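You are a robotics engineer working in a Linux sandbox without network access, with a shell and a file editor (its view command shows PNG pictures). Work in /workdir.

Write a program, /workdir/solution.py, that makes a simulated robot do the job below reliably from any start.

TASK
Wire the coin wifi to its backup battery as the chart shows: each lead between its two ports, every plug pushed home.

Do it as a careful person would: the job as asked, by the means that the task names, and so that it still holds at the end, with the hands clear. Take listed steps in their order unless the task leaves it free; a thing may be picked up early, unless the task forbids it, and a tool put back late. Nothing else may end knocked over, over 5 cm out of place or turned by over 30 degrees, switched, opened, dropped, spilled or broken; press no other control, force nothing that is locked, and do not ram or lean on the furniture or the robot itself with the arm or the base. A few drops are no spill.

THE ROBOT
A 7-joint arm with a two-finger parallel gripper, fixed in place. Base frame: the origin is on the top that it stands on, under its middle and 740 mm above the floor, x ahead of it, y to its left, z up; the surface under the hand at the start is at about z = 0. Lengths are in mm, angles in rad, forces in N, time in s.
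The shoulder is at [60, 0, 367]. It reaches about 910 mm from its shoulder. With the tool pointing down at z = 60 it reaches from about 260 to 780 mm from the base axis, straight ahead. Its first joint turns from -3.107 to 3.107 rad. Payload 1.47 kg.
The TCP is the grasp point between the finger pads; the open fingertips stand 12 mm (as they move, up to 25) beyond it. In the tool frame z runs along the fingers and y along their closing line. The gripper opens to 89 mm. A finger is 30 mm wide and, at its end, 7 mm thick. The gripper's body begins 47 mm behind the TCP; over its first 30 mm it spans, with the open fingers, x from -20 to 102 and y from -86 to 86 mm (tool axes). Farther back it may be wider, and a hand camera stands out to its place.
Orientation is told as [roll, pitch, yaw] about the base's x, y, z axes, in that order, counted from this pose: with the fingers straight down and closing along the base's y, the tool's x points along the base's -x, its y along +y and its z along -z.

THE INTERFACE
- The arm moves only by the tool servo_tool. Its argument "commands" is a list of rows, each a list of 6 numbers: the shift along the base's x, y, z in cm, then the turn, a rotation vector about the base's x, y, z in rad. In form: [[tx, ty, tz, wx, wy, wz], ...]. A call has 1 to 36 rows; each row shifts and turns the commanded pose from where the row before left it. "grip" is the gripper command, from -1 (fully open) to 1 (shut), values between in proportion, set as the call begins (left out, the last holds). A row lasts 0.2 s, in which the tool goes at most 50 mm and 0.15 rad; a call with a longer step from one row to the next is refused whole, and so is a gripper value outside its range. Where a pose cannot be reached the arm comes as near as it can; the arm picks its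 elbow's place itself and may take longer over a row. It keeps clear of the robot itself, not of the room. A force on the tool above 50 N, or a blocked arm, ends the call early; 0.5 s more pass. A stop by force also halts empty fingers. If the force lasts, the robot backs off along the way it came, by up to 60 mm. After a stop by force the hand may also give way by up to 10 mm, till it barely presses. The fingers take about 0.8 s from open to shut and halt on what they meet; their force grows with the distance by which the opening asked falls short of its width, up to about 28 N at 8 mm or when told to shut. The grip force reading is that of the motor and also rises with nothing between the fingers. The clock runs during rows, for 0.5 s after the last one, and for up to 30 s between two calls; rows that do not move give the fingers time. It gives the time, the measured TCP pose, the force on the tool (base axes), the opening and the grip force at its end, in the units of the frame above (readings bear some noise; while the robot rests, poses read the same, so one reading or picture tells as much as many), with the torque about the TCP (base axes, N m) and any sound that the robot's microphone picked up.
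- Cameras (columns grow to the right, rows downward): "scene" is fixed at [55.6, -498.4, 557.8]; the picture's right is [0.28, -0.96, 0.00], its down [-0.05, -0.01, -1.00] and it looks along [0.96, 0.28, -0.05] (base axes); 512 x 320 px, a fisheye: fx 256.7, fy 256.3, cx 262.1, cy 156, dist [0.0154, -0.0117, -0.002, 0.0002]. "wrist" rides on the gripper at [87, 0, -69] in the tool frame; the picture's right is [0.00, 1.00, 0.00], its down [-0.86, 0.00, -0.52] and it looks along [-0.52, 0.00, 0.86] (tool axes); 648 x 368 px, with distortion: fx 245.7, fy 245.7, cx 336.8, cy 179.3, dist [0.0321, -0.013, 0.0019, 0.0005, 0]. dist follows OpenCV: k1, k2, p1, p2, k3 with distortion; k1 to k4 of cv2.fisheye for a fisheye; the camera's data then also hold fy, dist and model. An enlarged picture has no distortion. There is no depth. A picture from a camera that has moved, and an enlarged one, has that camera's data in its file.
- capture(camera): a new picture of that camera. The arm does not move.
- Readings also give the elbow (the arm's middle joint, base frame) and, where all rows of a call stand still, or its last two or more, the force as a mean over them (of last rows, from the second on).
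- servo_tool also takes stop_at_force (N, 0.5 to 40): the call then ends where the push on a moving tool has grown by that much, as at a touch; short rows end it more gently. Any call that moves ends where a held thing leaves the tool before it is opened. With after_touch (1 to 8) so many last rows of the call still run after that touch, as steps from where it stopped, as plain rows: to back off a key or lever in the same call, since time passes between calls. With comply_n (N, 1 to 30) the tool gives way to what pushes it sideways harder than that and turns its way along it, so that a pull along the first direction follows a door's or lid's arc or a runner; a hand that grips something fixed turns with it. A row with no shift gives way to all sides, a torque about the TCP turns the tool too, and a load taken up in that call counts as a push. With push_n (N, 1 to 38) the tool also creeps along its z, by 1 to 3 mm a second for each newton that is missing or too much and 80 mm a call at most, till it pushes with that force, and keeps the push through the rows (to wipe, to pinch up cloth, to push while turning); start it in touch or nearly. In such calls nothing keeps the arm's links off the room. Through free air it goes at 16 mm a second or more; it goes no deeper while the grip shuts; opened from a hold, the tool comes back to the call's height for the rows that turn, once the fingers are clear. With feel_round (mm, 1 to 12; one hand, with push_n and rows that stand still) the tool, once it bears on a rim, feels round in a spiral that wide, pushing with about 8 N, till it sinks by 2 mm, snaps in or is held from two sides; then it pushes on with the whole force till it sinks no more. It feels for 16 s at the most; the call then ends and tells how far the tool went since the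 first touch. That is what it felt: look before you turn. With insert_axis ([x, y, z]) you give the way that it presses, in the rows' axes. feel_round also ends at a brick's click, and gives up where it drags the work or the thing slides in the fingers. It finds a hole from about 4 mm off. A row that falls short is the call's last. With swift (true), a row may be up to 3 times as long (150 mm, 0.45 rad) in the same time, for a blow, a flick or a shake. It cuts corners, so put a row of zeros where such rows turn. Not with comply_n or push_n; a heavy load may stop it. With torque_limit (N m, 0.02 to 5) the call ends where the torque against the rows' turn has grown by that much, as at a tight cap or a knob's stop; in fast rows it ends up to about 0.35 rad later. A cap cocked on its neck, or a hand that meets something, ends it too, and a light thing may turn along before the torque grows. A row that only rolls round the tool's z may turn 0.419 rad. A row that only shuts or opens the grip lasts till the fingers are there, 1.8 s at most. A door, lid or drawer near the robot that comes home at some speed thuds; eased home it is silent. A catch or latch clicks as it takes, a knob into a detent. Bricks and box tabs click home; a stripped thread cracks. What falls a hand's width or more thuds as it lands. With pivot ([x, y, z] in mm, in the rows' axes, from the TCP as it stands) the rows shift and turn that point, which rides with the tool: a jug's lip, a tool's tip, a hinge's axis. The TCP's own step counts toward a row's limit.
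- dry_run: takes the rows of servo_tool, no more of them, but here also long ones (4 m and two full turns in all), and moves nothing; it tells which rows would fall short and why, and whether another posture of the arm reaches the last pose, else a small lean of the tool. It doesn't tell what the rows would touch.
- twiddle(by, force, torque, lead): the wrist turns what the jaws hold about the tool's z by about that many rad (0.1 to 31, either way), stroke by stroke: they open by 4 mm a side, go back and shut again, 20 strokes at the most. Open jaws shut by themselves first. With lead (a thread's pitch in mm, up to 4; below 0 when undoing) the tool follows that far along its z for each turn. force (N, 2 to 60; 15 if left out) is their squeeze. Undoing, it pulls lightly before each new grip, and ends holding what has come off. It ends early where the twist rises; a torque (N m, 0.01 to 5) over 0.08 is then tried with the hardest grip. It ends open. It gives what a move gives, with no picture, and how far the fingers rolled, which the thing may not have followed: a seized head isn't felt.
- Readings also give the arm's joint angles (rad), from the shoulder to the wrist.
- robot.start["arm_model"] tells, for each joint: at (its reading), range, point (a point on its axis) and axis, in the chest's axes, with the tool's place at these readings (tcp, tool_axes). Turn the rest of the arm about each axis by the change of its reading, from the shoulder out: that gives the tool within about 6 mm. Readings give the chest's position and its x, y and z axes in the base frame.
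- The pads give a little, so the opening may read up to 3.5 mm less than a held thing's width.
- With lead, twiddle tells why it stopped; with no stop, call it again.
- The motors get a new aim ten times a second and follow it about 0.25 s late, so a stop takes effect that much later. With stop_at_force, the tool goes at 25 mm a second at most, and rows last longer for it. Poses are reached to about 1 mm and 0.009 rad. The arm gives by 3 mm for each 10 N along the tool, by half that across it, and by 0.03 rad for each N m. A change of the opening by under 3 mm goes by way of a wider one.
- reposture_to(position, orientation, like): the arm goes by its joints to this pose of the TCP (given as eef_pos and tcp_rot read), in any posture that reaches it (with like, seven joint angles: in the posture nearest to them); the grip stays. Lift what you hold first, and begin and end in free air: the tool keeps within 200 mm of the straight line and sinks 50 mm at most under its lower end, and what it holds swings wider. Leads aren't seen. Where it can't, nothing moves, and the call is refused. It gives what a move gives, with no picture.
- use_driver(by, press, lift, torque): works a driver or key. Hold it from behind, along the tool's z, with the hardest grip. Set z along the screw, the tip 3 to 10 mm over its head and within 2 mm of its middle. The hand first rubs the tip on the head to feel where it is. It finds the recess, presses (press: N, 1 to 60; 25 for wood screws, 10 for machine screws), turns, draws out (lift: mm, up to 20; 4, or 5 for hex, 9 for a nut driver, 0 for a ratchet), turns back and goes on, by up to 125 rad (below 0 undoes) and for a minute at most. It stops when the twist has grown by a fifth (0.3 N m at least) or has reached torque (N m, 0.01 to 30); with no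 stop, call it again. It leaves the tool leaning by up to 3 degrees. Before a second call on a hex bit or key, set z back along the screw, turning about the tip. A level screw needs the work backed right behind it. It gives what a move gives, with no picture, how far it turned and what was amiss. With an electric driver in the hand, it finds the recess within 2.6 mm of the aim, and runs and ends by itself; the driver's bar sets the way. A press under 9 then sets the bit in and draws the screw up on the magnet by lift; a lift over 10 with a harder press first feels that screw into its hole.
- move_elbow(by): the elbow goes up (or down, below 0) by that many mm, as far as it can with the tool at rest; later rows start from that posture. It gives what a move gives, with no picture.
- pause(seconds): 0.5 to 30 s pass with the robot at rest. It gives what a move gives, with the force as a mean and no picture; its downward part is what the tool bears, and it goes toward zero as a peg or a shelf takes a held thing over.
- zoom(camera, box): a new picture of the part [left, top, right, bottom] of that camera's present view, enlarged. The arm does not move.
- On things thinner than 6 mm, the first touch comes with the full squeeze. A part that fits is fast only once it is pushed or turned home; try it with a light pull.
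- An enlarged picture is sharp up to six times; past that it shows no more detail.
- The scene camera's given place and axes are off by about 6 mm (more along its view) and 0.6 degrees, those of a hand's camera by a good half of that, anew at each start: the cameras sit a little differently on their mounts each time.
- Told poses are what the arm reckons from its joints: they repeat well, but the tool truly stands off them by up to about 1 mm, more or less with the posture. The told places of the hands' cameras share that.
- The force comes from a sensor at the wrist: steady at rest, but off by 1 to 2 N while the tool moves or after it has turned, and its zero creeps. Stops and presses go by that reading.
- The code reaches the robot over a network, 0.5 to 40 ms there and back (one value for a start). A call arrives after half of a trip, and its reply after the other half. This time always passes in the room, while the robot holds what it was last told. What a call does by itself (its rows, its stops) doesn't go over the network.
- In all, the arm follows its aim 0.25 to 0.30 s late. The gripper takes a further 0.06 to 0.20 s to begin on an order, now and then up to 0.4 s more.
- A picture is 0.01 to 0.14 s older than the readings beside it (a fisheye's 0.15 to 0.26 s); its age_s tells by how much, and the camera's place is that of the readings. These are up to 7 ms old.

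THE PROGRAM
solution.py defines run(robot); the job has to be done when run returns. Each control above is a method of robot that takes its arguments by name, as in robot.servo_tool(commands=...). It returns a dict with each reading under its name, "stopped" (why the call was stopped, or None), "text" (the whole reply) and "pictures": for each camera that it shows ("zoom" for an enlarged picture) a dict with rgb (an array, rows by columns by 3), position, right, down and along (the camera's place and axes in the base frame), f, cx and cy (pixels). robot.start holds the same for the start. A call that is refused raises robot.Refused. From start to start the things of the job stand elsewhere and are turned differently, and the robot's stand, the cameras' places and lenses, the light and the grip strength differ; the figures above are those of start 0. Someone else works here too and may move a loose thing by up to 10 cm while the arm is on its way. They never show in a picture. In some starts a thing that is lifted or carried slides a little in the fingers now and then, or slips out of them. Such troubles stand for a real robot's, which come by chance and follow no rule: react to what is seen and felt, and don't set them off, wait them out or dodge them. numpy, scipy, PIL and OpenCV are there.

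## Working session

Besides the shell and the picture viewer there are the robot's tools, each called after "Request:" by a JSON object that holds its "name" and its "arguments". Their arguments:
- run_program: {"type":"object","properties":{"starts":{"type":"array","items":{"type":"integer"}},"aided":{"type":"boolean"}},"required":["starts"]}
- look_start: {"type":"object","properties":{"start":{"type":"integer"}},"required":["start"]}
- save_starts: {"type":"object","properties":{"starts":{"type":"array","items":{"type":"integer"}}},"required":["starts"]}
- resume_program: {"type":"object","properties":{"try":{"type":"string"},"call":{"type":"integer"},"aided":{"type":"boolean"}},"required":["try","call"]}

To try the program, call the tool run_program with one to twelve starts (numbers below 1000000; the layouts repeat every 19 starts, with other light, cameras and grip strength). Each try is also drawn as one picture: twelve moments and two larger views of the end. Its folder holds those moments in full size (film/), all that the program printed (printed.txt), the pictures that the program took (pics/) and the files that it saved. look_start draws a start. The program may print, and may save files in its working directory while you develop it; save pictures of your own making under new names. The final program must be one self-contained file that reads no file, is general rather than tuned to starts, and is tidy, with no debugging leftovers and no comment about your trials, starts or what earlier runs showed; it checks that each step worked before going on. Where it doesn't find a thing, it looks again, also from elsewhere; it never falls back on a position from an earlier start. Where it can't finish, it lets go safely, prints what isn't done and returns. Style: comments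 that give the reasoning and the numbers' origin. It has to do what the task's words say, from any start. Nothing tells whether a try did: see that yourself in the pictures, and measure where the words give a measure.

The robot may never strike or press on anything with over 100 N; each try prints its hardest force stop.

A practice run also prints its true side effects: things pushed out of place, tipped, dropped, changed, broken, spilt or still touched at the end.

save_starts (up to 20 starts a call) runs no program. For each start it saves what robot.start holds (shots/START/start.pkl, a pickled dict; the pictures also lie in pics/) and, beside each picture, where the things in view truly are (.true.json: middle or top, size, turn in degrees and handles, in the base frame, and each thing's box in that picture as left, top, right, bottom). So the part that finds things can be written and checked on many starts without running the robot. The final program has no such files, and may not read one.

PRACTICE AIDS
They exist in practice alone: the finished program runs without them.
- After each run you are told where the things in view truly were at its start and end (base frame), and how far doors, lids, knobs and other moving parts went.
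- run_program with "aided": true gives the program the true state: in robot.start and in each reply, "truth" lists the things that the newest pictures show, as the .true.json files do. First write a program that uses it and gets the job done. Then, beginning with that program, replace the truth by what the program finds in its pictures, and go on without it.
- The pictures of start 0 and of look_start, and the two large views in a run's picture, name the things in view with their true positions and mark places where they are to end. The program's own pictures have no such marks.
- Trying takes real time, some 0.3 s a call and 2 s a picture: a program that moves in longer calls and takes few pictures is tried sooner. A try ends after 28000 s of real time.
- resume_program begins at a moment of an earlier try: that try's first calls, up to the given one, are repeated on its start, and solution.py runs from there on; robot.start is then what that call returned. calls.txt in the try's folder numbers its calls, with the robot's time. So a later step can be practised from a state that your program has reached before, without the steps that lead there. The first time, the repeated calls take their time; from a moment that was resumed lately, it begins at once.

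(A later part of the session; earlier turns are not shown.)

```bash
cd /workdir/w; ls; wc -l src/*.py; cat build.sh; cat src/a_head.py src/b_kin.py src/c_arm.py
```

```text
base.py
build.sh
dbg.py
drop.py
e1.py
e2.py
e3.py
e4.py
e5.py
e6.py
e7.py
ed.py
held.py
kin.py
lay.py
light.py
m.jpg
m2.jpg
mont.py
moves.py
new.pkl
odd.sh
off.py
old.pkl
pushes.py
rows.pkl
rowtest.py
say.sh
sf.py
sheet.py
sheet0.jpg
sheet1.jpg
sheet2.jpg
sheet3.jpg
sheet4.jpg
shots.py
show.py
sol.py
src
src_011
src_013
state.py
t1.py
t10.py
t11.py
t12.py
t13.py
t14.py
t15.py
t16.py
t2.py
t3.py
t4.py
t5.py
t6.py
t7.py
t8.py
t9.py
tr.py
x1.py
x2.py
  180 src/a_head.py
  125 src/b_kin.py
  194 src/c_arm.py
  155 src/d_view.py
   50 src/e_dev.py
  147 src/f_port.py
  139 src/g_plug.py
   82 src/h_map.py
  625 src/i_job.py
 1697 total
#!/bin/bash
# usage: build.sh [extra files appended for development]
cd /workdir; cat w/src/*.py > w/sol.py; cat w/sol.py "$@" > solution.py
"""Wire the coin wifi to its backup battery.

The battery, the router and the coin box are screwed to the table in a row, and
three leads lie loose in front of them. With the wrist camera alone the program
  1. finds the row, then every port, and with the ports calibrates the camera;
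  2. looks over the table, takes a plug by its sides, measures how it sits in the
     fingers, and pushes it into its port until it snaps and withstands a pull;
  3. first frees a plug that is covered, hemmed in, out of reach or on its side;
  4. checks all six ports by sight at the end and redoes what is not seated.
Lengths are in mm, angles in rad and forces in N, in the base frame unless stated.
"""
from dataclasses import dataclass
from itertools import islice

import cv2
import numpy as np
from scipy import ndimage
from scipy.optimize import least_squares
from scipy.sparse.csgraph import dijkstra
from scipy.spatial.distance import cdist
from scipy.spatial.transform import Rotation

# ------------------------------------------------------------------ the job

# The chart: lead -> its (device, port) on the left and on the right, seen from the front.
CHART = {
    "red": (("battery", "12 V"), ("router", "POWER")),
    "yellow": (("router", "LAN"), ("coin box", "DATA")),
    "blue": (("battery", "5 V"), ("coin box", "POWER")),
}


@dataclass(frozen=True)
class DeviceType:
    """A device's casing. Offsets run to the right, seen from the front."""
    colour: str
    width: float
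    depth: float
    height: float
    row_offset: float   # from the router, roughly; it only guides the first search
    ports: dict         # label -> offset from the middle of the front


# Sizes of casings, ports and plugs are triangulated from wrist pictures.
DEVICES = {
    "battery": DeviceType("black", 170, 90, 100, -230, {"5 V": -50, "9 V": 0, "12 V": 50}),
    "router": DeviceType("white", 180, 100, 94, 0, {"POWER": -55, "WAN": 0, "LAN": 55}),
    "coin box": DeviceType("orange", 140, 110, 164, 220, {"DATA": -33, "POWER": 33}),
}
FLAT_PORTS = ("WAN", "LAN", "DATA")   # oblong holes; the others are round
PORT_HEIGHT = 50.0
RING_RADIUS = 10.5                    # the grey ring printed round every hole


@dataclass(frozen=True)
class PlugType:
    """A plug's frame: origin in the middle of the body's front, x along the pin, z up."""
    half: float     # half the side of the square body
    length: float   # of the body
    pin: float      # how far the pin or tongue stands out
    boot: float     # radius of the boot where it leaves the body


PLUGS = {
    "red": PlugType(6.5, 28.0, 10.0, 4.0),
    "yellow": PlugType(7.5, 28.0, 13.0, 4.3),
    "blue": PlugType(6.5, 28.0, 10.0, 4.0),
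}
MIDDLE = np.array([-14.0, 0.0, 0.0])  # of the body
BOOT_LENGTH, BOOT_END = 10.0, 2.8     # the tapered boot behind the body, its end radius
WIRE_RADIUS = 2.0

# ----------------------------------------------------------------- the hand

# The hand leans forward by this much while it holds a level plug. A housing stands out
# 57 mm on the side away from the camera, 100 mm above the plug, and would meet the tall
# coin box below 22 degrees.
LEAN = np.radians(25)
# The middle of the fingertips' end edge in the tool frame (found by touching the table;
# it holds for openings up to 30 mm).
TIP = np.array([0.0, 0.0, 25.4])
FINGER_WIDTH = 30.0
FULL_GAP = 89.0
FINGER_THICKNESS = 7.0

# ----------------------------------------------------------------- geometry

UP = np.array([0.0, 0.0, 1.0])
TOOL_DOWN = np.diag([-1.0, 1.0, -1.0])   # the tool's axes at roll = pitch = yaw = 0


class Trouble(Exception):
    """A step did not work; the message tells what was seen or felt."""


def unit(v):
    return v / np.linalg.norm(v, axis=-1, keepdims=True)


def wrap(angle):
    return (angle + np.pi) % (2 * np.pi) - np.pi


def level(heading):
    """The level unit vector with this azimuth."""
    return np.array([np.cos(heading), np.sin(heading), 0.0])


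def azimuth(v):
    return np.arctan2(v[..., 1], v[..., 0])


def turn(axis, angle):
    """Rotation matrix about "x", "y" or "z"; an array of angles gives a stack of them."""
    angle = np.asarray(angle, float)
    k = "xyz".index(axis)
    i, j = (k + 1) % 3, (k + 2) % 3
    m = np.zeros(angle.shape + (3, 3))
    m[..., k, k] = 1
    m[..., i, i] = m[..., j, j] = np.cos(angle)
    m[..., j, i] = np.sin(angle)
    m[..., i, j] = -np.sin(angle)
    return m


def grid(*axes):
    """All combinations of the given coordinates, one per row."""
    return np.stack(np.meshgrid(*axes, indexing="ij"), -1).reshape(-1, len(axes)).astype(float)


class Pose:
    """A frame: origin p and axes R (columns). a @ b is b, given in a, seen from outside."""

    def __init__(self, p=(0, 0, 0), R=None):
        self.p = np.array(p, float)
        self.R = np.eye(3) if R is None else R

    @staticmethod
    def from_vector(v):
        """From a shift and a rotation vector."""
        return Pose(v[:3], Rotation.from_rotvec(v[3:6]).as_matrix())

    def __matmul__(self, other):
        return Pose(self.out(other.p), self.R @ other.R)

    def inverse(self):
        return Pose(-self.R.T @ self.p, self.R.T)

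    def out(self, points):
        """Points given in this frame, in outer coordinates."""
        return np.asarray(points, float) @ self.R.T + self.p

    def into(self, points):
        return (np.asarray(points, float) - self.p) @ self.R

    def shifted(self, by):
        return Pose(self.p + by, self.R)

    def step_to(self, other):
        """Shift and rotation vector, in outer axes, that lead to the other pose."""
        return other.p - self.p, Rotation.from_matrix(other.R @ self.R.T).as_rotvec()

    def toward(self, other, part):
        shift, spin = self.step_to(other)
        return Pose(self.p + part * shift, Rotation.from_rotvec(part * spin).as_matrix() @ self.R)

    @property
    def ahead(self):
        return self.R[:, 0]

    @property
    def heading(self):
        return azimuth(self.ahead)


def hand_axes(heading, lean):
    """Tool axes with the camera looking toward this azimuth and the fingers leaning that way."""
    return turn("z", heading) @ turn("y", -lean) @ TOOL_DOWN


# --------------------------------------------------------------- kinematics

class Kinematics:
    """The arm's joints turn about z, y, z, y, z, y, z when it stands straight up."""

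    def __init__(self, start):
        model = start["arm_model"]
        points = np.array(model["point"] + [model["tcp"]], float)
        axes = np.array(model["axis"], float)
        for i, angle in enumerate(model["at"]):   # turn every joint back to zero
            back = Rotation.from_rotvec(-angle * unit(axes[i]))
            points[i + 1:] = points[i] + back.apply(points[i + 1:] - points[i])
            axes = back.apply(axes)
        self.shoulder = points[1] + start["chest position"]
        self.upper, self.fore, self.hand = np.diff(points[[1, 3, 5, 7]], axis=0) * [1, 0, 1]
        self.low, self.high = np.array(model["range"]).T

    def forward(self, q):
        """TCP, tool axes, elbow and wrist for one posture or a stack of them."""
        upper = turn("z", q[..., 0]) @ turn("y", q[..., 1]) @ turn("z", q[..., 2])
        fore = upper @ turn("y", q[..., 3])
        hand = fore @ turn("z", q[..., 4]) @ turn("y", q[..., 5])
        elbow = self.shoulder + upper @ self.upper
        wrist = elbow + fore @ self.fore
        return wrist + hand @ self.hand, hand @ turn("z", q[..., 6] + np.pi), elbow, wrist

    def pose(self, q):
        return Pose(*self.forward(q)[:2])

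    def slack(self, q):
        """How far the joint nearest to its end is from it."""
        return np.minimum(q - self.low, self.high - q).min(-1)

    def postures(self, pose):
        """The postures that reach a pose, with the last joint in steps of 2 degrees.

        That joint fixes the wrist's place, whose distance gives the elbow's bend. The arm
        then swings about the shoulder-wrist line till the forearm is square to joint 6.
        """
        q7 = np.linspace(-np.pi, np.pi, 180, endpoint=False)
        hand = pose.R @ turn("z", -q7 - np.pi)
        span = pose.p - hand @ self.hand - self.shoulder
        reach = np.linalg.norm(span, axis=1)
        a, b = np.linalg.norm(self.upper), np.linalg.norm(self.fore)
        straight = np.arctan2(*self.upper[::2]) - np.arctan2(*self.fore[::2])
        found = []
        with np.errstate(invalid="ignore", divide="ignore"):   # NaN stands for out of reach
            q4 = straight + np.arccos((reach ** 2 - a * a - b * b) / (2 * a * b))
            bent = self.upper + turn("y", q4) @ self.fore
            slant = np.arctan2(bent[:, 0], bent[:, 2])
            aim = turn("z", azimuth(span)) @ turn("y", np.arccos(span[:, 2] / reach))
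            x, y, z = np.einsum("nji,nj->in", aim, hand[:, :, 1])
            swing = np.arccos(-z / np.tan(q4 - slant) / np.hypot(x, y))
            for sign in (1, -1):
                upper = aim @ turn("z", np.arctan2(y, x) + sign * swing) @ turn("y", -slant)
                wrist = (upper @ turn("y", q4)).transpose(0, 2, 1) @ hand
                q = np.column_stack([
                    azimuth(upper[:, :, 2]), np.arccos(upper[:, 2, 2]),
                    np.arctan2(upper[:, 2, 1], -upper[:, 2, 0]), q4,
                    np.arctan2(-wrist[:, 0, 1], wrist[:, 1, 1]),
                    np.arctan2(-wrist[:, 2, 0], wrist[:, 2, 2]), q7])
                mirrored = q * [1, -1, 1, 1, 1, 1, 1]   # the shoulder's second solution
                mirrored[:, [0, 2]] = wrap(q[:, [0, 2]] + np.pi)
                found += [q, mirrored]
            q = np.vstack(found)
            # Short straight moves need some travel left in every joint and in the elbow.
            return q[(self.slack(q) > 0.1) & (q[:, 3] > straight + 0.3)]


# Balls (x, y, z, radius; tool frame) that cover the nearly shut hand above its fingertips,
# from its outline in side and front pictures.
HAND_BALLS = np.vstack([
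    grid([-8, 8], [-18, 18], [5, -12], [11]),       # fingers
    grid([0], [-28, 28], [-32], [16]),              # their links
    grid([0], [-48, 48], [-50], [17]),              # knuckles
    grid([0], [-27, 0, 27], [-70, -95], [29]),      # body
    grid([0], [-14, 14], [-125, -160], [39]),
    grid([-42], [0], [-92, -110], [19]),            # the housing opposite the camera
    [[93, 0, -82, 22], [62, 0, -105, 12]],          # camera and its stalk
    grid([0], [0], [-205, -245], [48]),             # wrist
])


class Room:
    """What the arm has to keep off, as boxes."""

    def __init__(self):
        self.boxes = []
        self.add(Pose(), (-2000, -2000, -100), (2000, 2000, 0))   # table
        self.add(Pose(), (-140, -140, 0), (142, 220, 102))        # the plate under the robot
        self.add(Pose(), (0, -65, 0), (120, 65, 400))             # the robot's column
        self.add(Pose(), (-140, 145, 0), (-65, 220, 1000))        # the mast on the plate
        self.fixed = len(self.boxes)

    def add(self, frame, low, high):
        low, high = np.array(low, float), np.array(high, float)
        self.boxes.append((frame @ Pose((low + high) / 2), (high - low) / 2))

    def set_devices(self, fronts, plugs=()):
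        """Fronts have their origin at the foot of the front's middle and x into the device."""
        del self.boxes[self.fixed:]
        for name, kind in DEVICES.items():
            self.add(fronts[name], (0, -kind.width / 2, 0), (kind.depth, kind.width / 2, kind.height))
        router = fronts["router"]
        self.add(router, (70, -90, 0), (105, 90, 170))         # its aerials
        # The chart (420 wide, 350 high) stands behind the row and the wall behind the
        # chart. Nothing needs doing there, so that whole zone is barred.
        self.add(router, (130, -420, 0), (400, 300, 360))
        self.add(router, (290, -2000, 0), (600, 2000, 2000))
        for plug in plugs:   # seated plugs, with the stiff first piece of their wire
            self.add(plug, (-50, -8, -8), (0, 8, 8))

    def clearance(self, centres, radii):
        """Least gap between the room and the balls along the last-but-one axis."""
        gaps = []
        for frame, half in self.boxes:
            beyond = np.abs(frame.into(centres)) - half
            distance = np.linalg.norm(np.maximum(beyond, 0), axis=-1) + np.minimum(beyond.max(-1), 0)
            gaps.append((distance - radii).min(-1))
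        return np.min(gaps, axis=0)

    def hand_clearance(self, pose):
        return self.clearance(pose.out(HAND_BALLS[:, :3]), HAND_BALLS[:, 3])


# ------------------------------------------------------------------- motion

STILL = [0.0] * 6
# Fingertips at this TCP height pass 25 mm over seated plugs and their arching wires.
TRAVEL_HEIGHT = 112.0
FOREARM_RADIUS = 65.0


class Arm:
    """Long moves go by planned postures, since the last joint cannot turn through the
    heading that faces away from the robot; short ones go in straight lines."""

    def __init__(self, robot):
        self.robot = robot
        self.kin = Kinematics(robot.start)
        self.room = Room()
        self.reading = robot.start
        self.bad_postures = []   # goals of moves that failed; later plans shun them
        self.at_rest = True
        self.sounds = ""
        self.aim = self.pose     # the commanded pose, from which the rows of a call count

    @property
    def pose(self):
        spin = Rotation.from_euler("xyz", self.reading["tcp_rot"]).as_matrix()
        return Pose(self.reading["eef_pos"], spin @ TOOL_DOWN)

    @property
    def joints(self):
        return np.array(self.reading["joint angles"])

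    @property
    def gap(self):
        return self.reading["finger_gap"]

    @property
    def force(self):
        return np.array(self.reading.get("mean force", self.reading["force"]))

    def servo(self, rows, **options):
        self.reading = self.robot.servo_tool(commands=[[float(v) for v in row] for row in rows], **options)
        self.at_rest = True
        self.sounds += str(self.reading.get("heard") or "")
        if self.reading["stopped"] or "out of reach" in self.reading:
            self.aim = self.pose
            return False
        return True

    def set_gap(self, gap):
        self.servo([STILL], grip=float(1 - 2 * gap / FULL_GAP))

    def slide(self, goal, speed=150.0, **options):
        """Go in a straight line (speed in mm/s); True if nothing ended the move early."""
        shift, spin = self.aim.step_to(goal)
        count = np.ceil(max(np.linalg.norm(shift) / (0.2 * speed), np.linalg.norm(spin) / 0.12))
        count = int(np.clip(count, 1, 34))
        self.aim = goal
        return self.servo([np.r_[shift / 10, spin] / count] * count + [STILL], **options)

    def rise(self, height=TRAVEL_HEIGHT):
        if self.aim.p[2] < height - 3:
            self.slide(self.aim.shifted(UP * (height - self.aim.p[2])))

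    def link_clearance(self, q):
        """For a stack of postures, the forearm's gap to the room and to the robot's shoulder."""
        _, _, elbow, wrist = self.kin.forward(q)
        forearm = elbow[:, None] + np.linspace(0, 1, 5)[:, None] * (wrist - elbow)[:, None]
        housing = self.kin.shoulder + turn("z", q[:, 0]) @ [0, 90, 0]   # it bulges out to the left
        to_shoulder = np.linalg.norm(forearm - housing[:, None], axis=-1).min(1) - 75
        return np.minimum(self.room.clearance(forearm, 0), to_shoulder) - FOREARM_RADIUS

    def options(self, pose, margin=3.0):
        """The collision-free postures for a pose, and a cost for each: low for a high
        elbow, an untwisted arm, joints far from their ends and a forearm far from the room."""
        if self.room.hand_clearance(pose) < margin:
            return np.empty((0, 7)), np.empty(0)
        q = self.kin.postures(pose)
        elbow_height, gap = self.kin.forward(q)[2][:, 2], self.link_clearance(q)
        cost = (((660 - elbow_height) / 200) ** 2 + (q[:, 2] / 1.2) ** 2 + (q[:, 4] / 1.7) ** 4
                + 0.15 / self.kin.slack(q) + 20 / np.maximum(gap, 1))
        for bad in self.bad_postures:
            cost += 20 * ramp(np.linalg.norm(q - bad, axis=1), 1.2, 0)
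        keep = (gap > 10) & (elbow_height > 330)
        return q[keep], cost[keep]

    def reaches(self, pose, margin=3.0):
        return len(self.options(pose, margin)[0]) > 0

    def plan(self, poses, from_here=False):
        """The cheapest unbroken chain of postures through the poses (or None), and its cost."""
        before, total, layers = self.joints[None], np.zeros(1), []
        for pose in poses:
            q, cost = self.options(pose)
            change = np.abs(before[:, None] - q[None])
            if layers or from_here:
                # Up to 0.9 rad a joint, the tool stays near the line between two poses.
                effort = np.where(change.max(-1) < 0.9, 3 * (change ** 2).sum(-1), np.inf)
            else:
                effort = 0.5 * np.linalg.norm(change[..., :6], axis=-1)   # spinning the hand is free
            ways = total[:, None] + effort
            if not np.isfinite(ways).any():
                return None, np.inf
            layers.append((q, ways.argmin(0)))
            before, total = q, ways.min(0) + cost
        chain, index = [], total.argmin()
        for q, came_from in layers[::-1]:
            chain.append(q[index])
            index = came_from[index]
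        return chain[::-1], total.min()

    def take_posture(self, q):
        place, axes, _, _ = self.kin.forward(q)
        try:
            self.reading = self.robot.reposture_to(
                position=place.tolist(), like=q.tolist(),
                orientation=Rotation.from_matrix(axes @ TOOL_DOWN).as_euler("xyz").tolist())
        except self.robot.Refused as refusal:
            self.bad_postures.append(q)
            raise Trouble(f"a move was refused: {refusal}") from None
        self.aim = Pose(place, axes)
        self.at_rest = False   # the call returns with the last few millimetres still to go
        if self.reading["stopped"] or np.linalg.norm(self.pose.p - place) > 10:
            self.aim = self.pose
            self.bad_postures.append(q)
            raise Trouble(f"a move ended early: {self.reading['stopped']}")

    def settle(self):
        if not self.at_rest:
            self.servo([STILL])

    def sweep(self, start, end):
        """Along the even turn of all joints: the arm's gap to the room, the hand's
        height, and how far the fingers point down."""
        q = np.linspace(start, end, int(np.abs(end - start).max() / 0.06) + 3)
        place, axes, _, _ = self.kin.forward(q)
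        balls = place[:, None] + HAND_BALLS[:, :3] @ axes.transpose(0, 2, 1)
        gap = np.minimum(self.room.clearance(balls, HAND_BALLS[:, 3]), self.link_clearance(q))
        return np.column_stack([gap, (balls[..., 2] - HAND_BALLS[:, 3]).min(1), -axes[:, 2, 2]])

    def route(self, goal):
        """Postures that lead to the goal: direct if that is clear, else by a small detour."""
        start = self.joints
        direct = self.sweep(start, goal)
        # A gap of 35 mm also covers wide open fingers, and a height of 90 mm clears the
        # leads. Where the start or the goal has less, that is the standard.
        needed = np.minimum([35, 90, 0.3], direct[[0, -1]].min(0) - [2, 5, 0.1])
        if (direct > needed).all():
            return [goal]
        offsets = np.random.default_rng(0).normal(size=(600, 7)) * np.linspace(0.1, 0.8, 600)[:, None]
        for offset in offsets * [1, 1, 1, 1, 1, 1, 0.2]:
            for vias in ([(start + goal) / 2 + offset], [start + offset, goal + offset]):
                way = [start, *vias, goal]
                if (self.kin.slack(np.array(vias)).min() > 0.1
                        and all((self.sweep(a, b) > needed).all() for a, b in zip(way, way[1:]))):
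                    return way[1:]
        self.bad_postures.append(goal)
        raise Trouble("there is no clear way for the arm")

    def travel(self, goal):
        """Bring the empty hand to a posture."""
        self.rise()
        for end in self.route(goal):
            self.swing(self.joints, end)

    def swing(self, start, end):
        """Turn the joints evenly, in halves where the tool's arc is more than reposture_to takes."""
        arc = self.kin.forward(np.linspace(start, end, 9))[0]
        bulge = np.linalg.norm(arc - np.linspace(arc[0], arc[-1], 9), axis=1).max()
        if bulge > 150 or arc[:, 2].min() < arc[[0, -1], 2].min() - 35:
            self.swing(start, (start + end) / 2)
            self.swing((start + end) / 2, end)
            return
        try:
            self.take_posture(end)
        except Trouble:
            self.take_posture(start)   # away from whatever was in the way
            raise

    def go(self, poses):
        """Bring the empty hand to one of these poses, earlier and easier ones preferred."""
        poses = [pose for pose in poses if self.room.hand_clearance(pose) > 20]
        for _ in range(3):
            plans = [self.plan([pose]) for pose in poses]
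            ranked = [(cost + 0.5 * k, k) for k, (chain, cost) in enumerate(plans) if chain]
            if not ranked:
                break
            try:
                self.travel(plans[min(ranked)[1]][0][0])
                return True
            except Trouble as trouble:
                print(f"Trying another way: {trouble}")
        return False
```

```bash
cd /workdir/w; cat src/i_job.py
```

```text
# ------------------------------------------------------------------ gripping

OPEN_GAP = 26.0       # 5 mm or more on each side of a plug, yet narrow among the wires
CARRY_HEIGHT = 80.0   # of a carried plug; seated plugs and their wires reach up to 58
SNAG_FORCE = 5.0      # dragging a lead takes under 1 N, and a latched plug stands 12 N
FRONT_FREE = 3.5      # the fingers end this far short of the plug's front and let it go home


def tip_corners(gap):
    outer = gap / 2 + FINGER_THICKNESS
    return TIP + grid([-FINGER_WIDTH / 2, FINGER_WIDTH / 2], [-outer, outer], [0])


@dataclass(frozen=True)
class Grip:
    """A way to set the fingers astride a lead."""
    lean: float          # of the fingers toward the pin
    roll: float = 0.0    # about the lead; it tilts the hand away from a device beside it
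    flip: bool = False   # the camera on the pin's side

    def at(self, spot, depth, floor=1.0):
        """The tool pose at a spot (x along the lead). The fingertips go at most depth
        below the spot and stay floor above the table."""
        rolled = spot.R @ turn("x", self.roll)
        axes = rolled @ hand_axes(np.pi * self.flip, self.lean)
        pose = Pose(spot.p - axes @ TIP, axes)
        to_depth = depth - FINGER_WIDTH / 2 * abs(np.sin(self.lean))
        to_floor = (pose.out(tip_corners(OPEN_GAP))[:, 2].min() - floor) / rolled[2, 2]
        return pose.shifted(-rolled[:, 2] * min(to_depth, to_floor))


def other_grips(rolls):
    """Grips that do for moving a lead over the table, the firmest first (rolls in degrees)."""
    return [Grip(np.radians(lean), np.radians(roll), flip)
            for roll in rolls for lean in (0, 20, -20, 40) for flip in (False, True)]


def above(grip, height):
    """The pose from which the fingers come down on a grip without moving across the lead."""
    closing = grip.R[:, 1]
    return grip.shifted(height * unit(UP - closing * closing[2]))


def way_down(grip):
    near = above(grip, 28)
    return [near.shifted(UP * max(TRAVEL_HEIGHT - near.p[2], 20)), near, grip]


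def lying_flat(pose, height):
    return Pose(pose.p * [1, 1, 0] + height * UP, turn("z", pose.heading))


def steps_between(start, end):
    """Poses after start up to end, near enough to each other for Arm.plan."""
    shift, spin = start.step_to(end)
    count = int(np.ceil(max(np.linalg.norm(shift) / 80, np.linalg.norm(spin) / 0.42, 2)))
    return [start.toward(end, k / count) for k in range(1, count + 1)]


# ---------------------------------------------------------- one end of a lead

class Connection:
    """Brings one plug of a lead into one port."""

    def __init__(self, job, colour, device, label):
        self.job, self.arm, self.eye = job, job.arm, job.eye
        self.colour, self.kind = colour, PLUGS[colour]
        self.device, self.label = device, label
        self.home = False
        self.turns = 0      # how often it has been worked on
        self.setbacks = 0   # failures since its wire was last pulled to a new lie
        self.held = None    # the held plug's pose in the tool frame
        self.grip, self.roll = Grip(LEAN), 0.0   # for plugging in; see choose_approach

    def __str__(self):
        return f"{self.colour} lead to {self.device} {self.label}"

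    @property
    def port(self):
        return port_pose(self.job.fronts, self.device, self.label)

    @property
    def partner(self):
        return next(c for c in self.job.connections if c.colour == self.colour and c is not self)

    def rolled(self, place):
        return place @ Pose(R=turn("x", self.roll))

    def stand_off(self, height):
        """A place before the port, just so far off that the camera sees the hole over the plug."""
        distance = np.interp(np.degrees(self.grip.lean), [14, 25], [30, 50])
        return self.port @ Pose((-distance, 0, height - PORT_HEIGHT))

    def holding_at(self, place):
        """The tool pose that has the held plug at this place, rolled as it is to go in."""
        return self.rolled(place) @ self.held.inverse()

    # -- looking

    def zoom_on(self, plug, margin):
        return self.eye.zoom(plug.out(grid([-40 - margin, 13 + margin], [-8 - margin, 8 + margin], [-8, 8])))

    def go_over_plug(self, rough):
        return self.arm.go([self.eye.pose_to_see(rough.p, rough.heading + np.radians(angle), np.radians(dip), distance)
                            for dip, distance in ((68, 215), (55, 300)) for angle in (0, 40, -40, 90, -90, 180)])

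    def look_at_plug(self, rough):
        """Measure the loose plug below the camera; returns its pose and the view."""
        view = self.zoom_on(rough, 24)
        end_for_end = rough @ Pose(2 * MIDDLE, turn("z", np.pi))
        plug, agreement = max((fit_plug([view], self.colour, guess, (10, 10, 1, 0.05, 0.05, 0.3), (4, 1.5, 0.5))
                               for guess in (rough, end_for_end)), key=lambda fit: fit[1])
        print("top", agreement, rough.into(plug.p))
        if agreement < 0.6:
            raise Trouble("the plug is not where it was seen")
        return plug, view

    def look_at_port(self):
        """The pose of the plug that sticks in the port, or None."""
        front = self.job.fronts[self.device]
        if not self.arm.go([self.eye.pose_to_see(front.out((10, 0, PORT_HEIGHT)), front.heading + np.radians(angle),
                                                 np.radians(dip), 290)
                            for dip in (60, 45) for angle in (0, 20, -20, 40, -40, 65, -65)]):
            raise Trouble("there is no place to see the port from")
        view = self.zoom_on(self.port, 16)
        view.hide(self.port.out(grid([0, 40], [-9, 9], [-8, 8])))   # its mirror image in the glossy casing
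        plug, agreement = fit_plug([view], self.colour, self.rolled(self.port),
                                   (8, 0.5, 0.2, 0.1, 0.05, 0.05), (4, 1.5, 0.4))
        print("in port", self, agreement, self.port.into(plug.p))
        return plug if agreement > 0.6 else None

    def other_wire_within(self, view, points):
        return np.count_nonzero(view.sample(view.other_leads(self.colour), points) > 0.7) > 5

    def other_wires(self, leads):
        return np.vstack([lead.wire for colour, lead in leads.items() if colour != self.colour])

    # -- planning

    def grip_pose(self, plug, grip, floor=1.0):
        spot = plug @ Pose((-FRONT_FREE - FINGER_WIDTH / 2 * np.cos(grip.lean), 0, 0))
        return grip.at(spot, self.kind.half - 1, floor)

    def choose_approach(self):
        """Settle how the hand stands at the port. Less lean lifts the camera over what is
        behind it, and a round pin lets the hand tilt toward the robot at a far port."""
        rated = []
        for more_lean, roll in np.radians(grid([0, -6, -11], [0] if self.label in FLAT_PORTS else range(-45, 46, 15))):
            self.grip, self.roll = Grip(LEAN + more_lean), roll
            _, cost = self.arm.plan([self.grip_pose(self.rolled(place), self.grip)
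                                     for place in (self.stand_off(CARRY_HEIGHT), self.stand_off(PORT_HEIGHT), self.port)])
            rated.append((cost + 30 * (abs(more_lean) + abs(roll)), self.grip, self.roll))
        _, self.grip, self.roll = min(rated, key=lambda entry: entry[0])
        print("approach", self, np.degrees([self.grip.lean, self.roll]), _)

    def ways_to_port(self, start):
        """Ways for a lifted plug to before the port, each a list of its poses. They run
        straight, or bow out from the row or in toward the robot."""
        end = self.stand_off(CARRY_HEIGHT)
        inward = level(azimuth(self.arm.kin.shoulder - start.p))
        # Turned through the heading toward its other end, the lead would get a curl. That
        # does no harm to the contact, but it is kept as a last resort.
        outward = azimuth(self.port.p - self.partner.port.p)
        spins = [wrap(end.heading - outward) - wrap(start.heading - outward)]
        if self.turns >= 3 and abs(spins[0]) > 2.6:
            spins.append(spins[0] - np.sign(spins[0]) * 2 * np.pi)
        for spin in spins:
            count = int(np.ceil(max(np.linalg.norm(end.p - start.p) / 80, abs(spin) / 0.42, 2)))
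            for bow in (0, -50 * end.ahead, -100 * end.ahead, 100 * inward):
                yield [Pose(start.p + part * (end.p - start.p) + bow * np.sin(np.pi * part),
                            turn("z", start.heading + part * spin) @ turn("x", part ** 2 * self.roll))
                       for part in np.linspace(0, 1, count + 1)]

    def plan_to_port(self, plug):
        """Postures that lead down to a loose plug (three of them) and carry it to before
        the port; None if there are none."""
        pose = self.grip_pose(plug, self.grip)
        hand = plug.inverse() @ pose
        if self.arm.plan(way_down(pose))[0]:
            for way in self.ways_to_port(lying_flat(plug, CARRY_HEIGHT)):
                chain, _ = self.arm.plan(way_down(pose) + [place @ hand for place in way + [self.rolled(self.port)]])
                if chain:
                    return chain[:-1]
        return None

    def fenced_off(self, start, end, leads):
        """Does the loop of a finished lead lie across the straight way between two points?"""
        way = np.linspace(start[:2], end[:2], 60)
        return any(cdist(way, leads[c.colour].wire[:, :2]).min(initial=np.inf) < 6
                   for c in self.job.connections if c.home and c.partner.home)

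    def place_cost(self, plug, place, leads):
        """How bad it is to lay the plug down at this place."""
        ahead, aside, _ = self.job.row.into(place.out(MIDDLE))
        crowd = cdist(place.out(grid([-40, -20, 0], [0], [0])), self.other_wires(leads)).min(initial=np.inf)
        reach = np.linalg.norm((place.p - self.arm.kin.shoulder)[:2])
        cost = (np.linalg.norm(place.p - plug.p) / 100 + 3 * ramp(crowd, 35, 10) + 4 * ramp(-ahead, 130, 50)
                + abs(wrap(place.heading - plug.heading)) + abs(wrap(place.heading - self.port.heading))
                + 9 * ramp(-ahead, 280, 380) + 9 * ramp(abs(aside), 380, 520)   # the table's edges
                + 4 * ramp(reach, 300, 150) + 4 * ramp(reach, 650, 800)
                + 4 * self.fenced_off(place.p, self.port.p, leads))
        if self.partner.home:   # the lead must not be pulled taut
            now, then = np.linalg.norm([plug.p, place.p] - self.partner.port.out((-60, 0, 0)), axis=1)
            cost += 0.2 * max(then - max(now, 220), 0)
        return cost

    def better_places(self, plug, leads, spin=0.0, lever=0.0):
        """Poses near the plug's and turned by spin, best first, from which it can be taken
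        to its port even if it ends up turned a little. lever is the distance from the plug
        at which its wire is gripped, or 0 for a grip on the plug itself."""
        plug = lying_flat(plug, self.kind.half)

        def cost(place):
            along, across, _ = plug.into(place.p)
            pushed = max(along if lever else -along, 0)   # a pushed wire buckles
            return self.place_cost(plug, place, leads) + pushed / (20 if lever else 80) + abs(across) * lever / 8000

        places = [plug.shifted(distance * level(heading)) @ Pose(R=turn("z", spin))
                  for distance, heading in grid([50, 85, 120, 170], np.radians(np.arange(0, 360, 30)))]
        places.sort(key=cost)
        for place in places[:24]:
            if all(self.plan_to_port(place @ Pose(R=turn("z", off))) for off in (0.15, -0.15)):
                yield place
        if lever:   # any better lie will do, as the plug can then be taken and turned
            yield from places[:2]

    # -- handling

    def take(self, plug, top_view, chain, grip):
        """Close the fingers on a loose plug. The chain begins with the way down to it."""
        arm, half = self.arm, self.kind.half
        arm.travel(chain[0])
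        arm.take_posture(chain[1])
        # The second view gives the height, and shows if the plug has been moved meanwhile.
        plug, agreement = fit_plug([top_view, self.zoom_on(plug, 14)], self.colour, plug,
                                   (4, 4, 3, 0.12, 0.12, 0.15), (1.5, 0.4))
        print("both", agreement, plug.p, np.degrees(Rotation.from_matrix(plug.R).as_euler("xyz")))
        if agreement < 0.7:
            raise Trouble("two looks at the plug disagree")
        if plug.out(MIDDLE)[2] < half + 1.5 and plug.R[2, 2] > np.cos(0.1):
            plug = lying_flat(plug, half)
        else:   # it rests on a wire; the pads will take out its roll
            plug = Pose(plug.p, turn("z", plug.heading) @ turn("y", -np.arcsin(plug.ahead[2])))
        # Fingers that stay above a wire beside the plug do not pinch it.
        swept = self.grip_pose(plug, grip).out(TIP + grid(np.arange(-16, 17), np.arange(-21, 22), [0]))
        crowded = self.setbacks % 2 or self.other_wire_within(top_view, swept[swept[:, 2] < 7])
        self.close_on(plug @ Pose(R=turn("x", grip.roll)),
                      self.grip_pose(plug, grip, 2 * WIRE_RADIUS + 0.7 if crowded and not grip.roll else 1.0))
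        print("closed", crowded, arm.gap)

    def close_on(self, plug, pose):
        arm = self.arm
        arm.slide(above(pose, 18))
        arm.slide(pose, speed=25, stop_at_force=6)
        if np.linalg.norm(arm.pose.p - pose.p) > 4.5:
            raise Trouble("the fingers met something on their way down")
        arm.set_gap(0)
        self.held = arm.pose.inverse() @ plug
        self.held.p[1] = 0   # the pads centre it
        askew = 2 * self.kind.half * abs(plug.R[2, 1])   # tilted pads may hold it by its edges
        if not -1.0 < arm.gap - 2 * self.kind.half < 1.0 + askew:
            self.held = None
            raise Trouble(f"the fingers closed to {arm.gap} mm, which is not the plug's width")

    def check_held(self):
        if self.arm.gap < 2 * self.kind.half - 3:
            self.held = None
            raise Trouble("the plug slipped out of the fingers")

    def measure_held(self):
        """See how the plug sits in the fingers now; it may have slid on the way."""
        self.check_held()
        guess = self.arm.pose @ self.held
        view = self.eye.zoom(guess.out(grid([-40, 0], [-14, 14], [-18, 20])))
        plug = fit_held_plug(view, self.colour, guess, (2.0, 2.0, 0.1))
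        if plug is None:
            raise Trouble("the plug does not show between the fingers")
        print("held", guess.into(plug.p), np.degrees(Pose().step_to(guess.inverse() @ plug)[1][1]))
        self.held = view.tool.inverse() @ plug
        reach = self.held.into(tip_corners(0))[:, 0].max()
        if not -12 < reach < 0 or self.arm.room.hand_clearance(self.holding_at(self.port)) < -3:
            raise Trouble("the plug sits badly in the fingers")

    def follow(self, chain):
        """Carry the plug through these postures, feeling for a snagged lead."""
        arm = self.arm
        for posture in chain:
            before = arm.joints
            arm.slide(arm.kin.pose(posture), stop_at_force=SNAG_FORCE)
< truncated lines 290-329 >
...f (a stop by force does that itself)."""
        arm, ahead = self.arm, self.port.ahead
        # The arm gives by up to a millimetre for each newton, so the aim lies well beyond.
        if arm.slide(arm.aim.shifted(ahead * (self.standing_out() + force)), speed=6, stop_at_force=force):
            arm.slide(arm.aim.shifted(ahead * ((arm.pose.p - arm.aim.p) @ ahead)))
        print("push", self.port.into(arm.pose.out(self.held.p)), arm.sounds, arm.force @ self.port.R)

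    def push(self):
        """Push the plug home; True if it is latched afterwards."""
        arm = self.arm
        self.press(13)
        if self.standing_out() > self.kind.pin - 2.5:
            return False   # the pin bears on the casing
        # The detent takes 7 N, and the friction of a pin that leans on the hole's side comes on top.
        for force in (18, 25):
            self.press(force)
            if "snap" in arm.sounds:
                return True
        # No snap, so it may have been latched already: then it withstands a pull.
        return self.standing_out() < 3 and not arm.slide(arm.aim.shifted(-9 * self.port.ahead), speed=5,
                                                         stop_at_force=SNAG_FORCE)

    def line_up(self):
        """Bring the pin's tip to just before the hole."""
        arm, port = self.arm, self.port
        arm.slide(self.holding_at(self.stand_off(CARRY_HEIGHT)))
        self.measure_held()
        arm.slide(self.holding_at(self.stand_off(PORT_HEIGHT)))
        # Seen from this posture, the hole shares the errors of the arm and the camera with the plug.
        view = self.eye.zoom(port.out(grid([0], [0], [-22, 22])))
        score, shift = peak(port_likeness(view, port, self.device, self.label, 4, 8 if self.label in FLAT_PORTS else 6))
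        print("port", score, shift)
        goal = self.holding_at(port @ Pose(shift * (score > 0.7) - (self.kind.pin + 4, 0, 0)))
        arm.slide(goal, speed=60)
        for _ in range(2):   # the arm stops up to a millimetre off its aim
            miss = goal.out(self.held.p) - arm.pose.out(self.held.p)
            print("miss", miss @ port.R)
            if np.linalg.norm(np.cross(miss, port.ahead)) > 0.25:
                arm.slide(arm.aim.shifted(miss))

    def insert(self):
        arm, port = self.arm, self.port
        for _ in range(3):
            self.line_up()
            arm.sounds = ""
            if self.push():
                return self.finish()
            arm.servo([STILL] * 3, push_n=8, feel_round=4, insert_axis=port.ahead.tolist())
            print("felt", port.into(arm.pose.out(self.held.p)), arm.sounds)
            arm.aim = arm.pose   # feeling round leaves the hand askew
            arm.slide(self.holding_at(Pose(arm.pose.out(self.held.p), port.R)))
            if self.push():
                return self.finish()
            arm.slide(arm.aim.shifted(-20 * port.ahead), speed=20, stop_at_force=8)
        raise Trouble("the plug does not go in")

    def finish(self):
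        self.release()
        self.home = True

    def push_again(self, plug):
        """Take hold of a plug that sticks in the port, and push it home."""
        pose = self.grip_pose(plug, self.grip)
        chain, _ = self.arm.plan(way_down(pose))
        if not chain:
            raise Trouble("the hand cannot get at the plug in the port")
        self.arm.travel(chain[0])
        self.close_on(plug, pose)
        self.arm.sounds = ""
        if not self.push():
            raise Trouble("the plug does not latch")
        self.finish()

    # -- freeing a plug

    def move_by_plug(self, plug, top_view, leads):
        """Lay the plug down at a better place, with whatever grip gets at it."""
        arm = self.arm
        places = [place for spin in np.radians([0, 35, -35, 70, -70])
                  for place in islice(self.better_places(plug, leads, spin), 1)]
        places.sort(key=lambda place: self.place_cost(plug, place, leads))
        for grip in other_grips((0, 10, -10, 17, -17)):
            pose = self.grip_pose(plug, grip)
            held = pose.inverse() @ plug @ Pose(R=turn("x", grip.roll))
            for place in places if arm.reaches(pose) else ():
                way = steps_between(above(pose, 20), place.shifted(20 * UP) @ held.inverse())
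                chain, _ = arm.plan(way_down(pose) + way)
                if chain:
                    print("move by plug", grip, self.job.row.into(plug.p), self.job.row.into(place.p))
                    self.take(plug, top_view, chain, grip)
                    arm.slide(above(arm.aim, 20), speed=60)
                    self.follow(chain[3:])
                    arm.slide(place @ self.held.inverse(), stop_at_force=4)
                    self.release()
                    return True
        return False

    def move_by_wire(self, plug, leads):
        """Pull the plug to a better place by its wire."""
        arm = self.arm
        course = trace_wire(leads[self.colour].wire, plug.out((-self.kind.length - BOOT_LENGTH, 0, 0)))
        spots = [Pose(course[k] * [1, 1, 0] + WIRE_RADIUS * UP, turn("z", azimuth(course[k - 2] - course[k + 2])))
                 for k in range(4, min(len(course) - 20, 70), 3)]
        holds = [(spot, grip) for spot in spots if cdist([spot.p], self.other_wires(leads)).min(initial=np.inf) > 22
                 for grip in other_grips((0,)) if arm.reaches(grip.at(spot, WIRE_RADIUS, 0))]
        if not holds:
            return False
        for place in islice(self.better_places(plug, leads, lever=np.linalg.norm(holds[0][0].p - plug.p)), 3):
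            shift = (place.p - plug.p) * [1, 1, 0]
            # Sideways, the plug follows only a grip close to it. Backward, a grip farther
            # off keeps the slack from buckling next to the plug and turning it.
            best = max(-shift @ plug.ahead, 0) ** 2 / np.linalg.norm(shift)
            for spot, grip in sorted(holds, key=lambda hold: abs(np.linalg.norm(hold[0].p - plug.p) - best)):
                lever, stretched = np.linalg.norm([spot.p - plug.p, spot.p + shift - plug.p], axis=1)
                if (lever > 130 and stretched < lever + 25) or self.fenced_off(spot.p, spot.p + shift, leads):
                    continue
                pose = grip.at(spot, WIRE_RADIUS, 0)
                chain, _ = arm.plan(way_down(pose) + steps_between(pose, pose.shifted(shift)))
                if chain:
                    print("move by wire", round(np.linalg.norm(spot.p - plug.p)), grip, self.job.row.into(plug.p), self.job.row.into(place.p))
                    self.pull_wire(spot, grip, chain, shift)
                    return True
        return False

    def pull_wire(self, spot, grip, chain, shift):
        arm, self.setbacks = self.arm, 0
        arm.travel(chain[0])
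        # Seen along its length, the wire's place across does not depend on its height.
        around = grid(np.arange(-14, 15), np.arange(-18, 19), [0])
        view = self.eye.zoom(spot.out(1.5 * around))
        on_wire = around[view.sample(view.mask(self.colour), spot.out(around)) > 0.5]
        if len(on_wire) < 40:
            raise Trouble("the wire is not where it was seen")
        slope, aside = np.polyfit(on_wire[:, 0], on_wire[:, 1], 1)
        pose = grip.at(spot @ Pose((0, aside, 0), turn("z", np.clip(slope, -0.2, 0.2))), WIRE_RADIUS, 0)
        arm.slide(above(pose, 14))
        arm.slide(above(pose, -2), speed=12, stop_at_force=3)   # down to the table
        arm.slide(above(arm.aim, 0.5))
        arm.set_gap(0)
        print("wire", aside, slope, arm.gap, arm.pose.p[2] - pose.p[2])
        arm.slide(above(arm.aim, 8), speed=60)   # over the other wires
        arm.slide(arm.aim.shifted(shift), stop_at_force=SNAG_FORCE)
        print("towed", arm.gap)
        self.release()

    # -- the whole step

    def advance(self, rough, leads):
        """Plug in the loose plug seen at this pose, or else make that possible."""
        rough = lying_flat(rough, self.kind.half)
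        if not self.go_over_plug(rough):
            if not self.move_by_wire(rough, leads):
                raise Trouble("the plug and its wire are out of reach")
            return
        plug, view = self.look_at_plug(rough)
        spine = plug.out(grid(np.arange(-self.kind.length - BOOT_LENGTH - 4, 0, 0.5), [-0.5, 0.5], [3]))
        # Lifted from under a wire or out of a loop, the lead would hook round the other one.
        hemmed_in = self.other_wire_within(view, spine) or self.fenced_off(plug.p, self.port.p, leads)
        chain = self.plan_to_port(plug)
        print("hemmed", hemmed_in, "chain", bool(chain), self.job.row.into(plug.p), np.degrees(wrap(plug.heading - self.job.row.heading)))
        # The means take turns, so that none which does not help is tried over and over.
        by_wire = self.setbacks >= 2 or (self.turns % 4 < 3 if hemmed_in else not chain and self.turns % 2 == 0)
        if by_wire and self.move_by_wire(plug, leads):
            return
        if chain:
            self.take(plug, view, chain, self.grip)
            self.carry(chain[3:])
            self.insert()
        elif not (self.move_by_plug(plug, view, leads) or self.move_by_wire(plug, leads)):
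            raise Trouble("the hand can get neither at the plug nor at its wire")


# ------------------------------------------------------------- the whole job

class Job:
    def __init__(self, robot):
        self.arm = Arm(robot)
        self.eye = Eye(self.arm)
        self.fronts = {}
        self.connections = [Connection(self, colour, *end) for colour, ends in CHART.items() for end in ends]

    @property
    def row(self):
        return self.fronts["router"]

    def survey(self):
        self.fronts = find_row(self.arm, self.eye)
        self.arm.set_gap(OPEN_GAP)
        find_ports(self.arm, self.eye, self.fronts)
        for connection in self.connections:
            self.arm.room.set_devices(self.fronts, [c.port for c in self.connections if c is not connection])
            connection.choose_approach()

    def look_over_table(self, colour):
        """Map the leads, from more places while a loose plug of this colour is missing."""
        loose = sum(c.colour == colour and not c.home for c in self.connections)
        views, leads = [], None
        # The fingers hide what is beyond the point looked at: ahead, aside, degrees turned.
        for stations in (((20, 170, 0), (20, -220, 0)), ((-60, 330, 55), (-60, -380, -55)), ((-170, 0, 0),)):
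            for ahead, aside, turned in stations:
                if self.arm.go([self.eye.pose_to_see(self.row.out((ahead, aside, 0)), self.row.heading + np.radians(turned + angle),
                                                     np.radians(dip), 430)
                                for angle in (0, 25, -25, 50, -50) for dip in (64, 54)]):
                    views.append(self.eye.look())
                    self.hide_devices(views[-1])
            if views:
                leads = map_leads(views, self.row)
                if len(leads[colour].plugs) >= loose:
                    break
        if leads is None:
            raise Trouble("there is no place to see the table from")
        return leads

    def hide_devices(self, view):
        """Keep the print on the casings, and the seated plugs, out of the map."""
        for name, kind in DEVICES.items():
            view.hide(self.fronts[name].out(grid([0, kind.depth], [-kind.width / 2, kind.width / 2], [15, kind.height])))
        for connection in self.connections:
            if connection.home:
                view.hide(connection.port.out(grid([-32, 0], [-10, 10], [-10, 10])))

    def work_on(self, connection):
        leads = self.look_over_table(connection.colour)
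        lead, partner = leads[connection.colour], connection.partner
        side = unit(connection.port.p - partner.port.p)
        plugs = lead.plugs[:1 if partner.home else 2]
        print("==", connection, len(lead.plugs))
        known_end = partner.port.p
        if len(plugs) == 1 and not partner.home and (plugs[0].p - lead.wire.mean(0)) @ side < 0:
            known_end = plugs.pop().p   # the only plug in sight is the other end's
        if plugs:
            connection.advance(max(plugs, key=lambda plug: plug.p @ side), leads)
            return
        stuck = connection.look_at_port()
        if stuck:
            connection.push_again(stuck)
            return
        if len(lead.wire) < 100:
            raise Trouble("the lead is not in sight")
        # The plug is hidden, presumably just beyond the end of what shows of its wire.
        course = trace_wire(lead.wire, known_end)
        onward = unit(course[-1] - course[-min(6, len(course))])
        if not connection.move_by_wire(Pose(course[-1] + 40 * onward, turn("z", azimuth(onward))), leads):
            raise Trouble("the plug is hidden and its wire out of reach")

    def inspect(self, connection):
        plug = connection.look_at_port()
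        if plug is None:
            connection.home = False
        elif connection.port.into(plug.p)[0] < -1.8:   # the look is good to about a millimetre
            connection.home = False
            self.update_room()
            connection.push_again(plug)

    def update_room(self):
        self.arm.room.set_devices(self.fronts, [c.port for c in self.connections if c.home])

    def attempt(self, step, connection):
        """Run a step; if it goes wrong, leave the hand empty and free."""
        self.update_room()
        try:
            step(connection)
        except (Trouble, self.arm.robot.Refused) as trouble:
            print(f"{connection}: {trouble}")
            holder = next((c for c in self.connections if c.held), None)
            if holder:
                holder.put_down()
            elif abs(self.arm.gap - OPEN_GAP) > 3:
                connection.release()
            connection.setbacks += 1
        connection.turns += 1

    def wire_up(self):
        """Work through the connections, then inspect them all, till nothing is left to do."""
        while True:
            left = [c for c in self.connections if not c.home and c.turns < 12]
            if left:
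                # Four goes at one connection, then it is the others' turn.
                self.attempt(self.work_on, min(left, key=lambda c: c.turns // 4))
                continue
            done = [c for c in self.connections if c.home]
            for connection in sorted(done, key=lambda c: self.row.into(c.port.p)[1]):
                self.attempt(self.inspect, connection)
            if all(c.home for c in done):
                return


def run(robot):
    job = Job(robot)
    try:
        job.survey()
        job.wire_up()
    except (Trouble, robot.Refused) as trouble:
        print(f"Stopped: {trouble}")
    job.arm.rise(200)
    left = [str(c) for c in job.connections if not c.home]
    print("Not done: " + "; ".join(left) if left else "All six plugs are home.")
```

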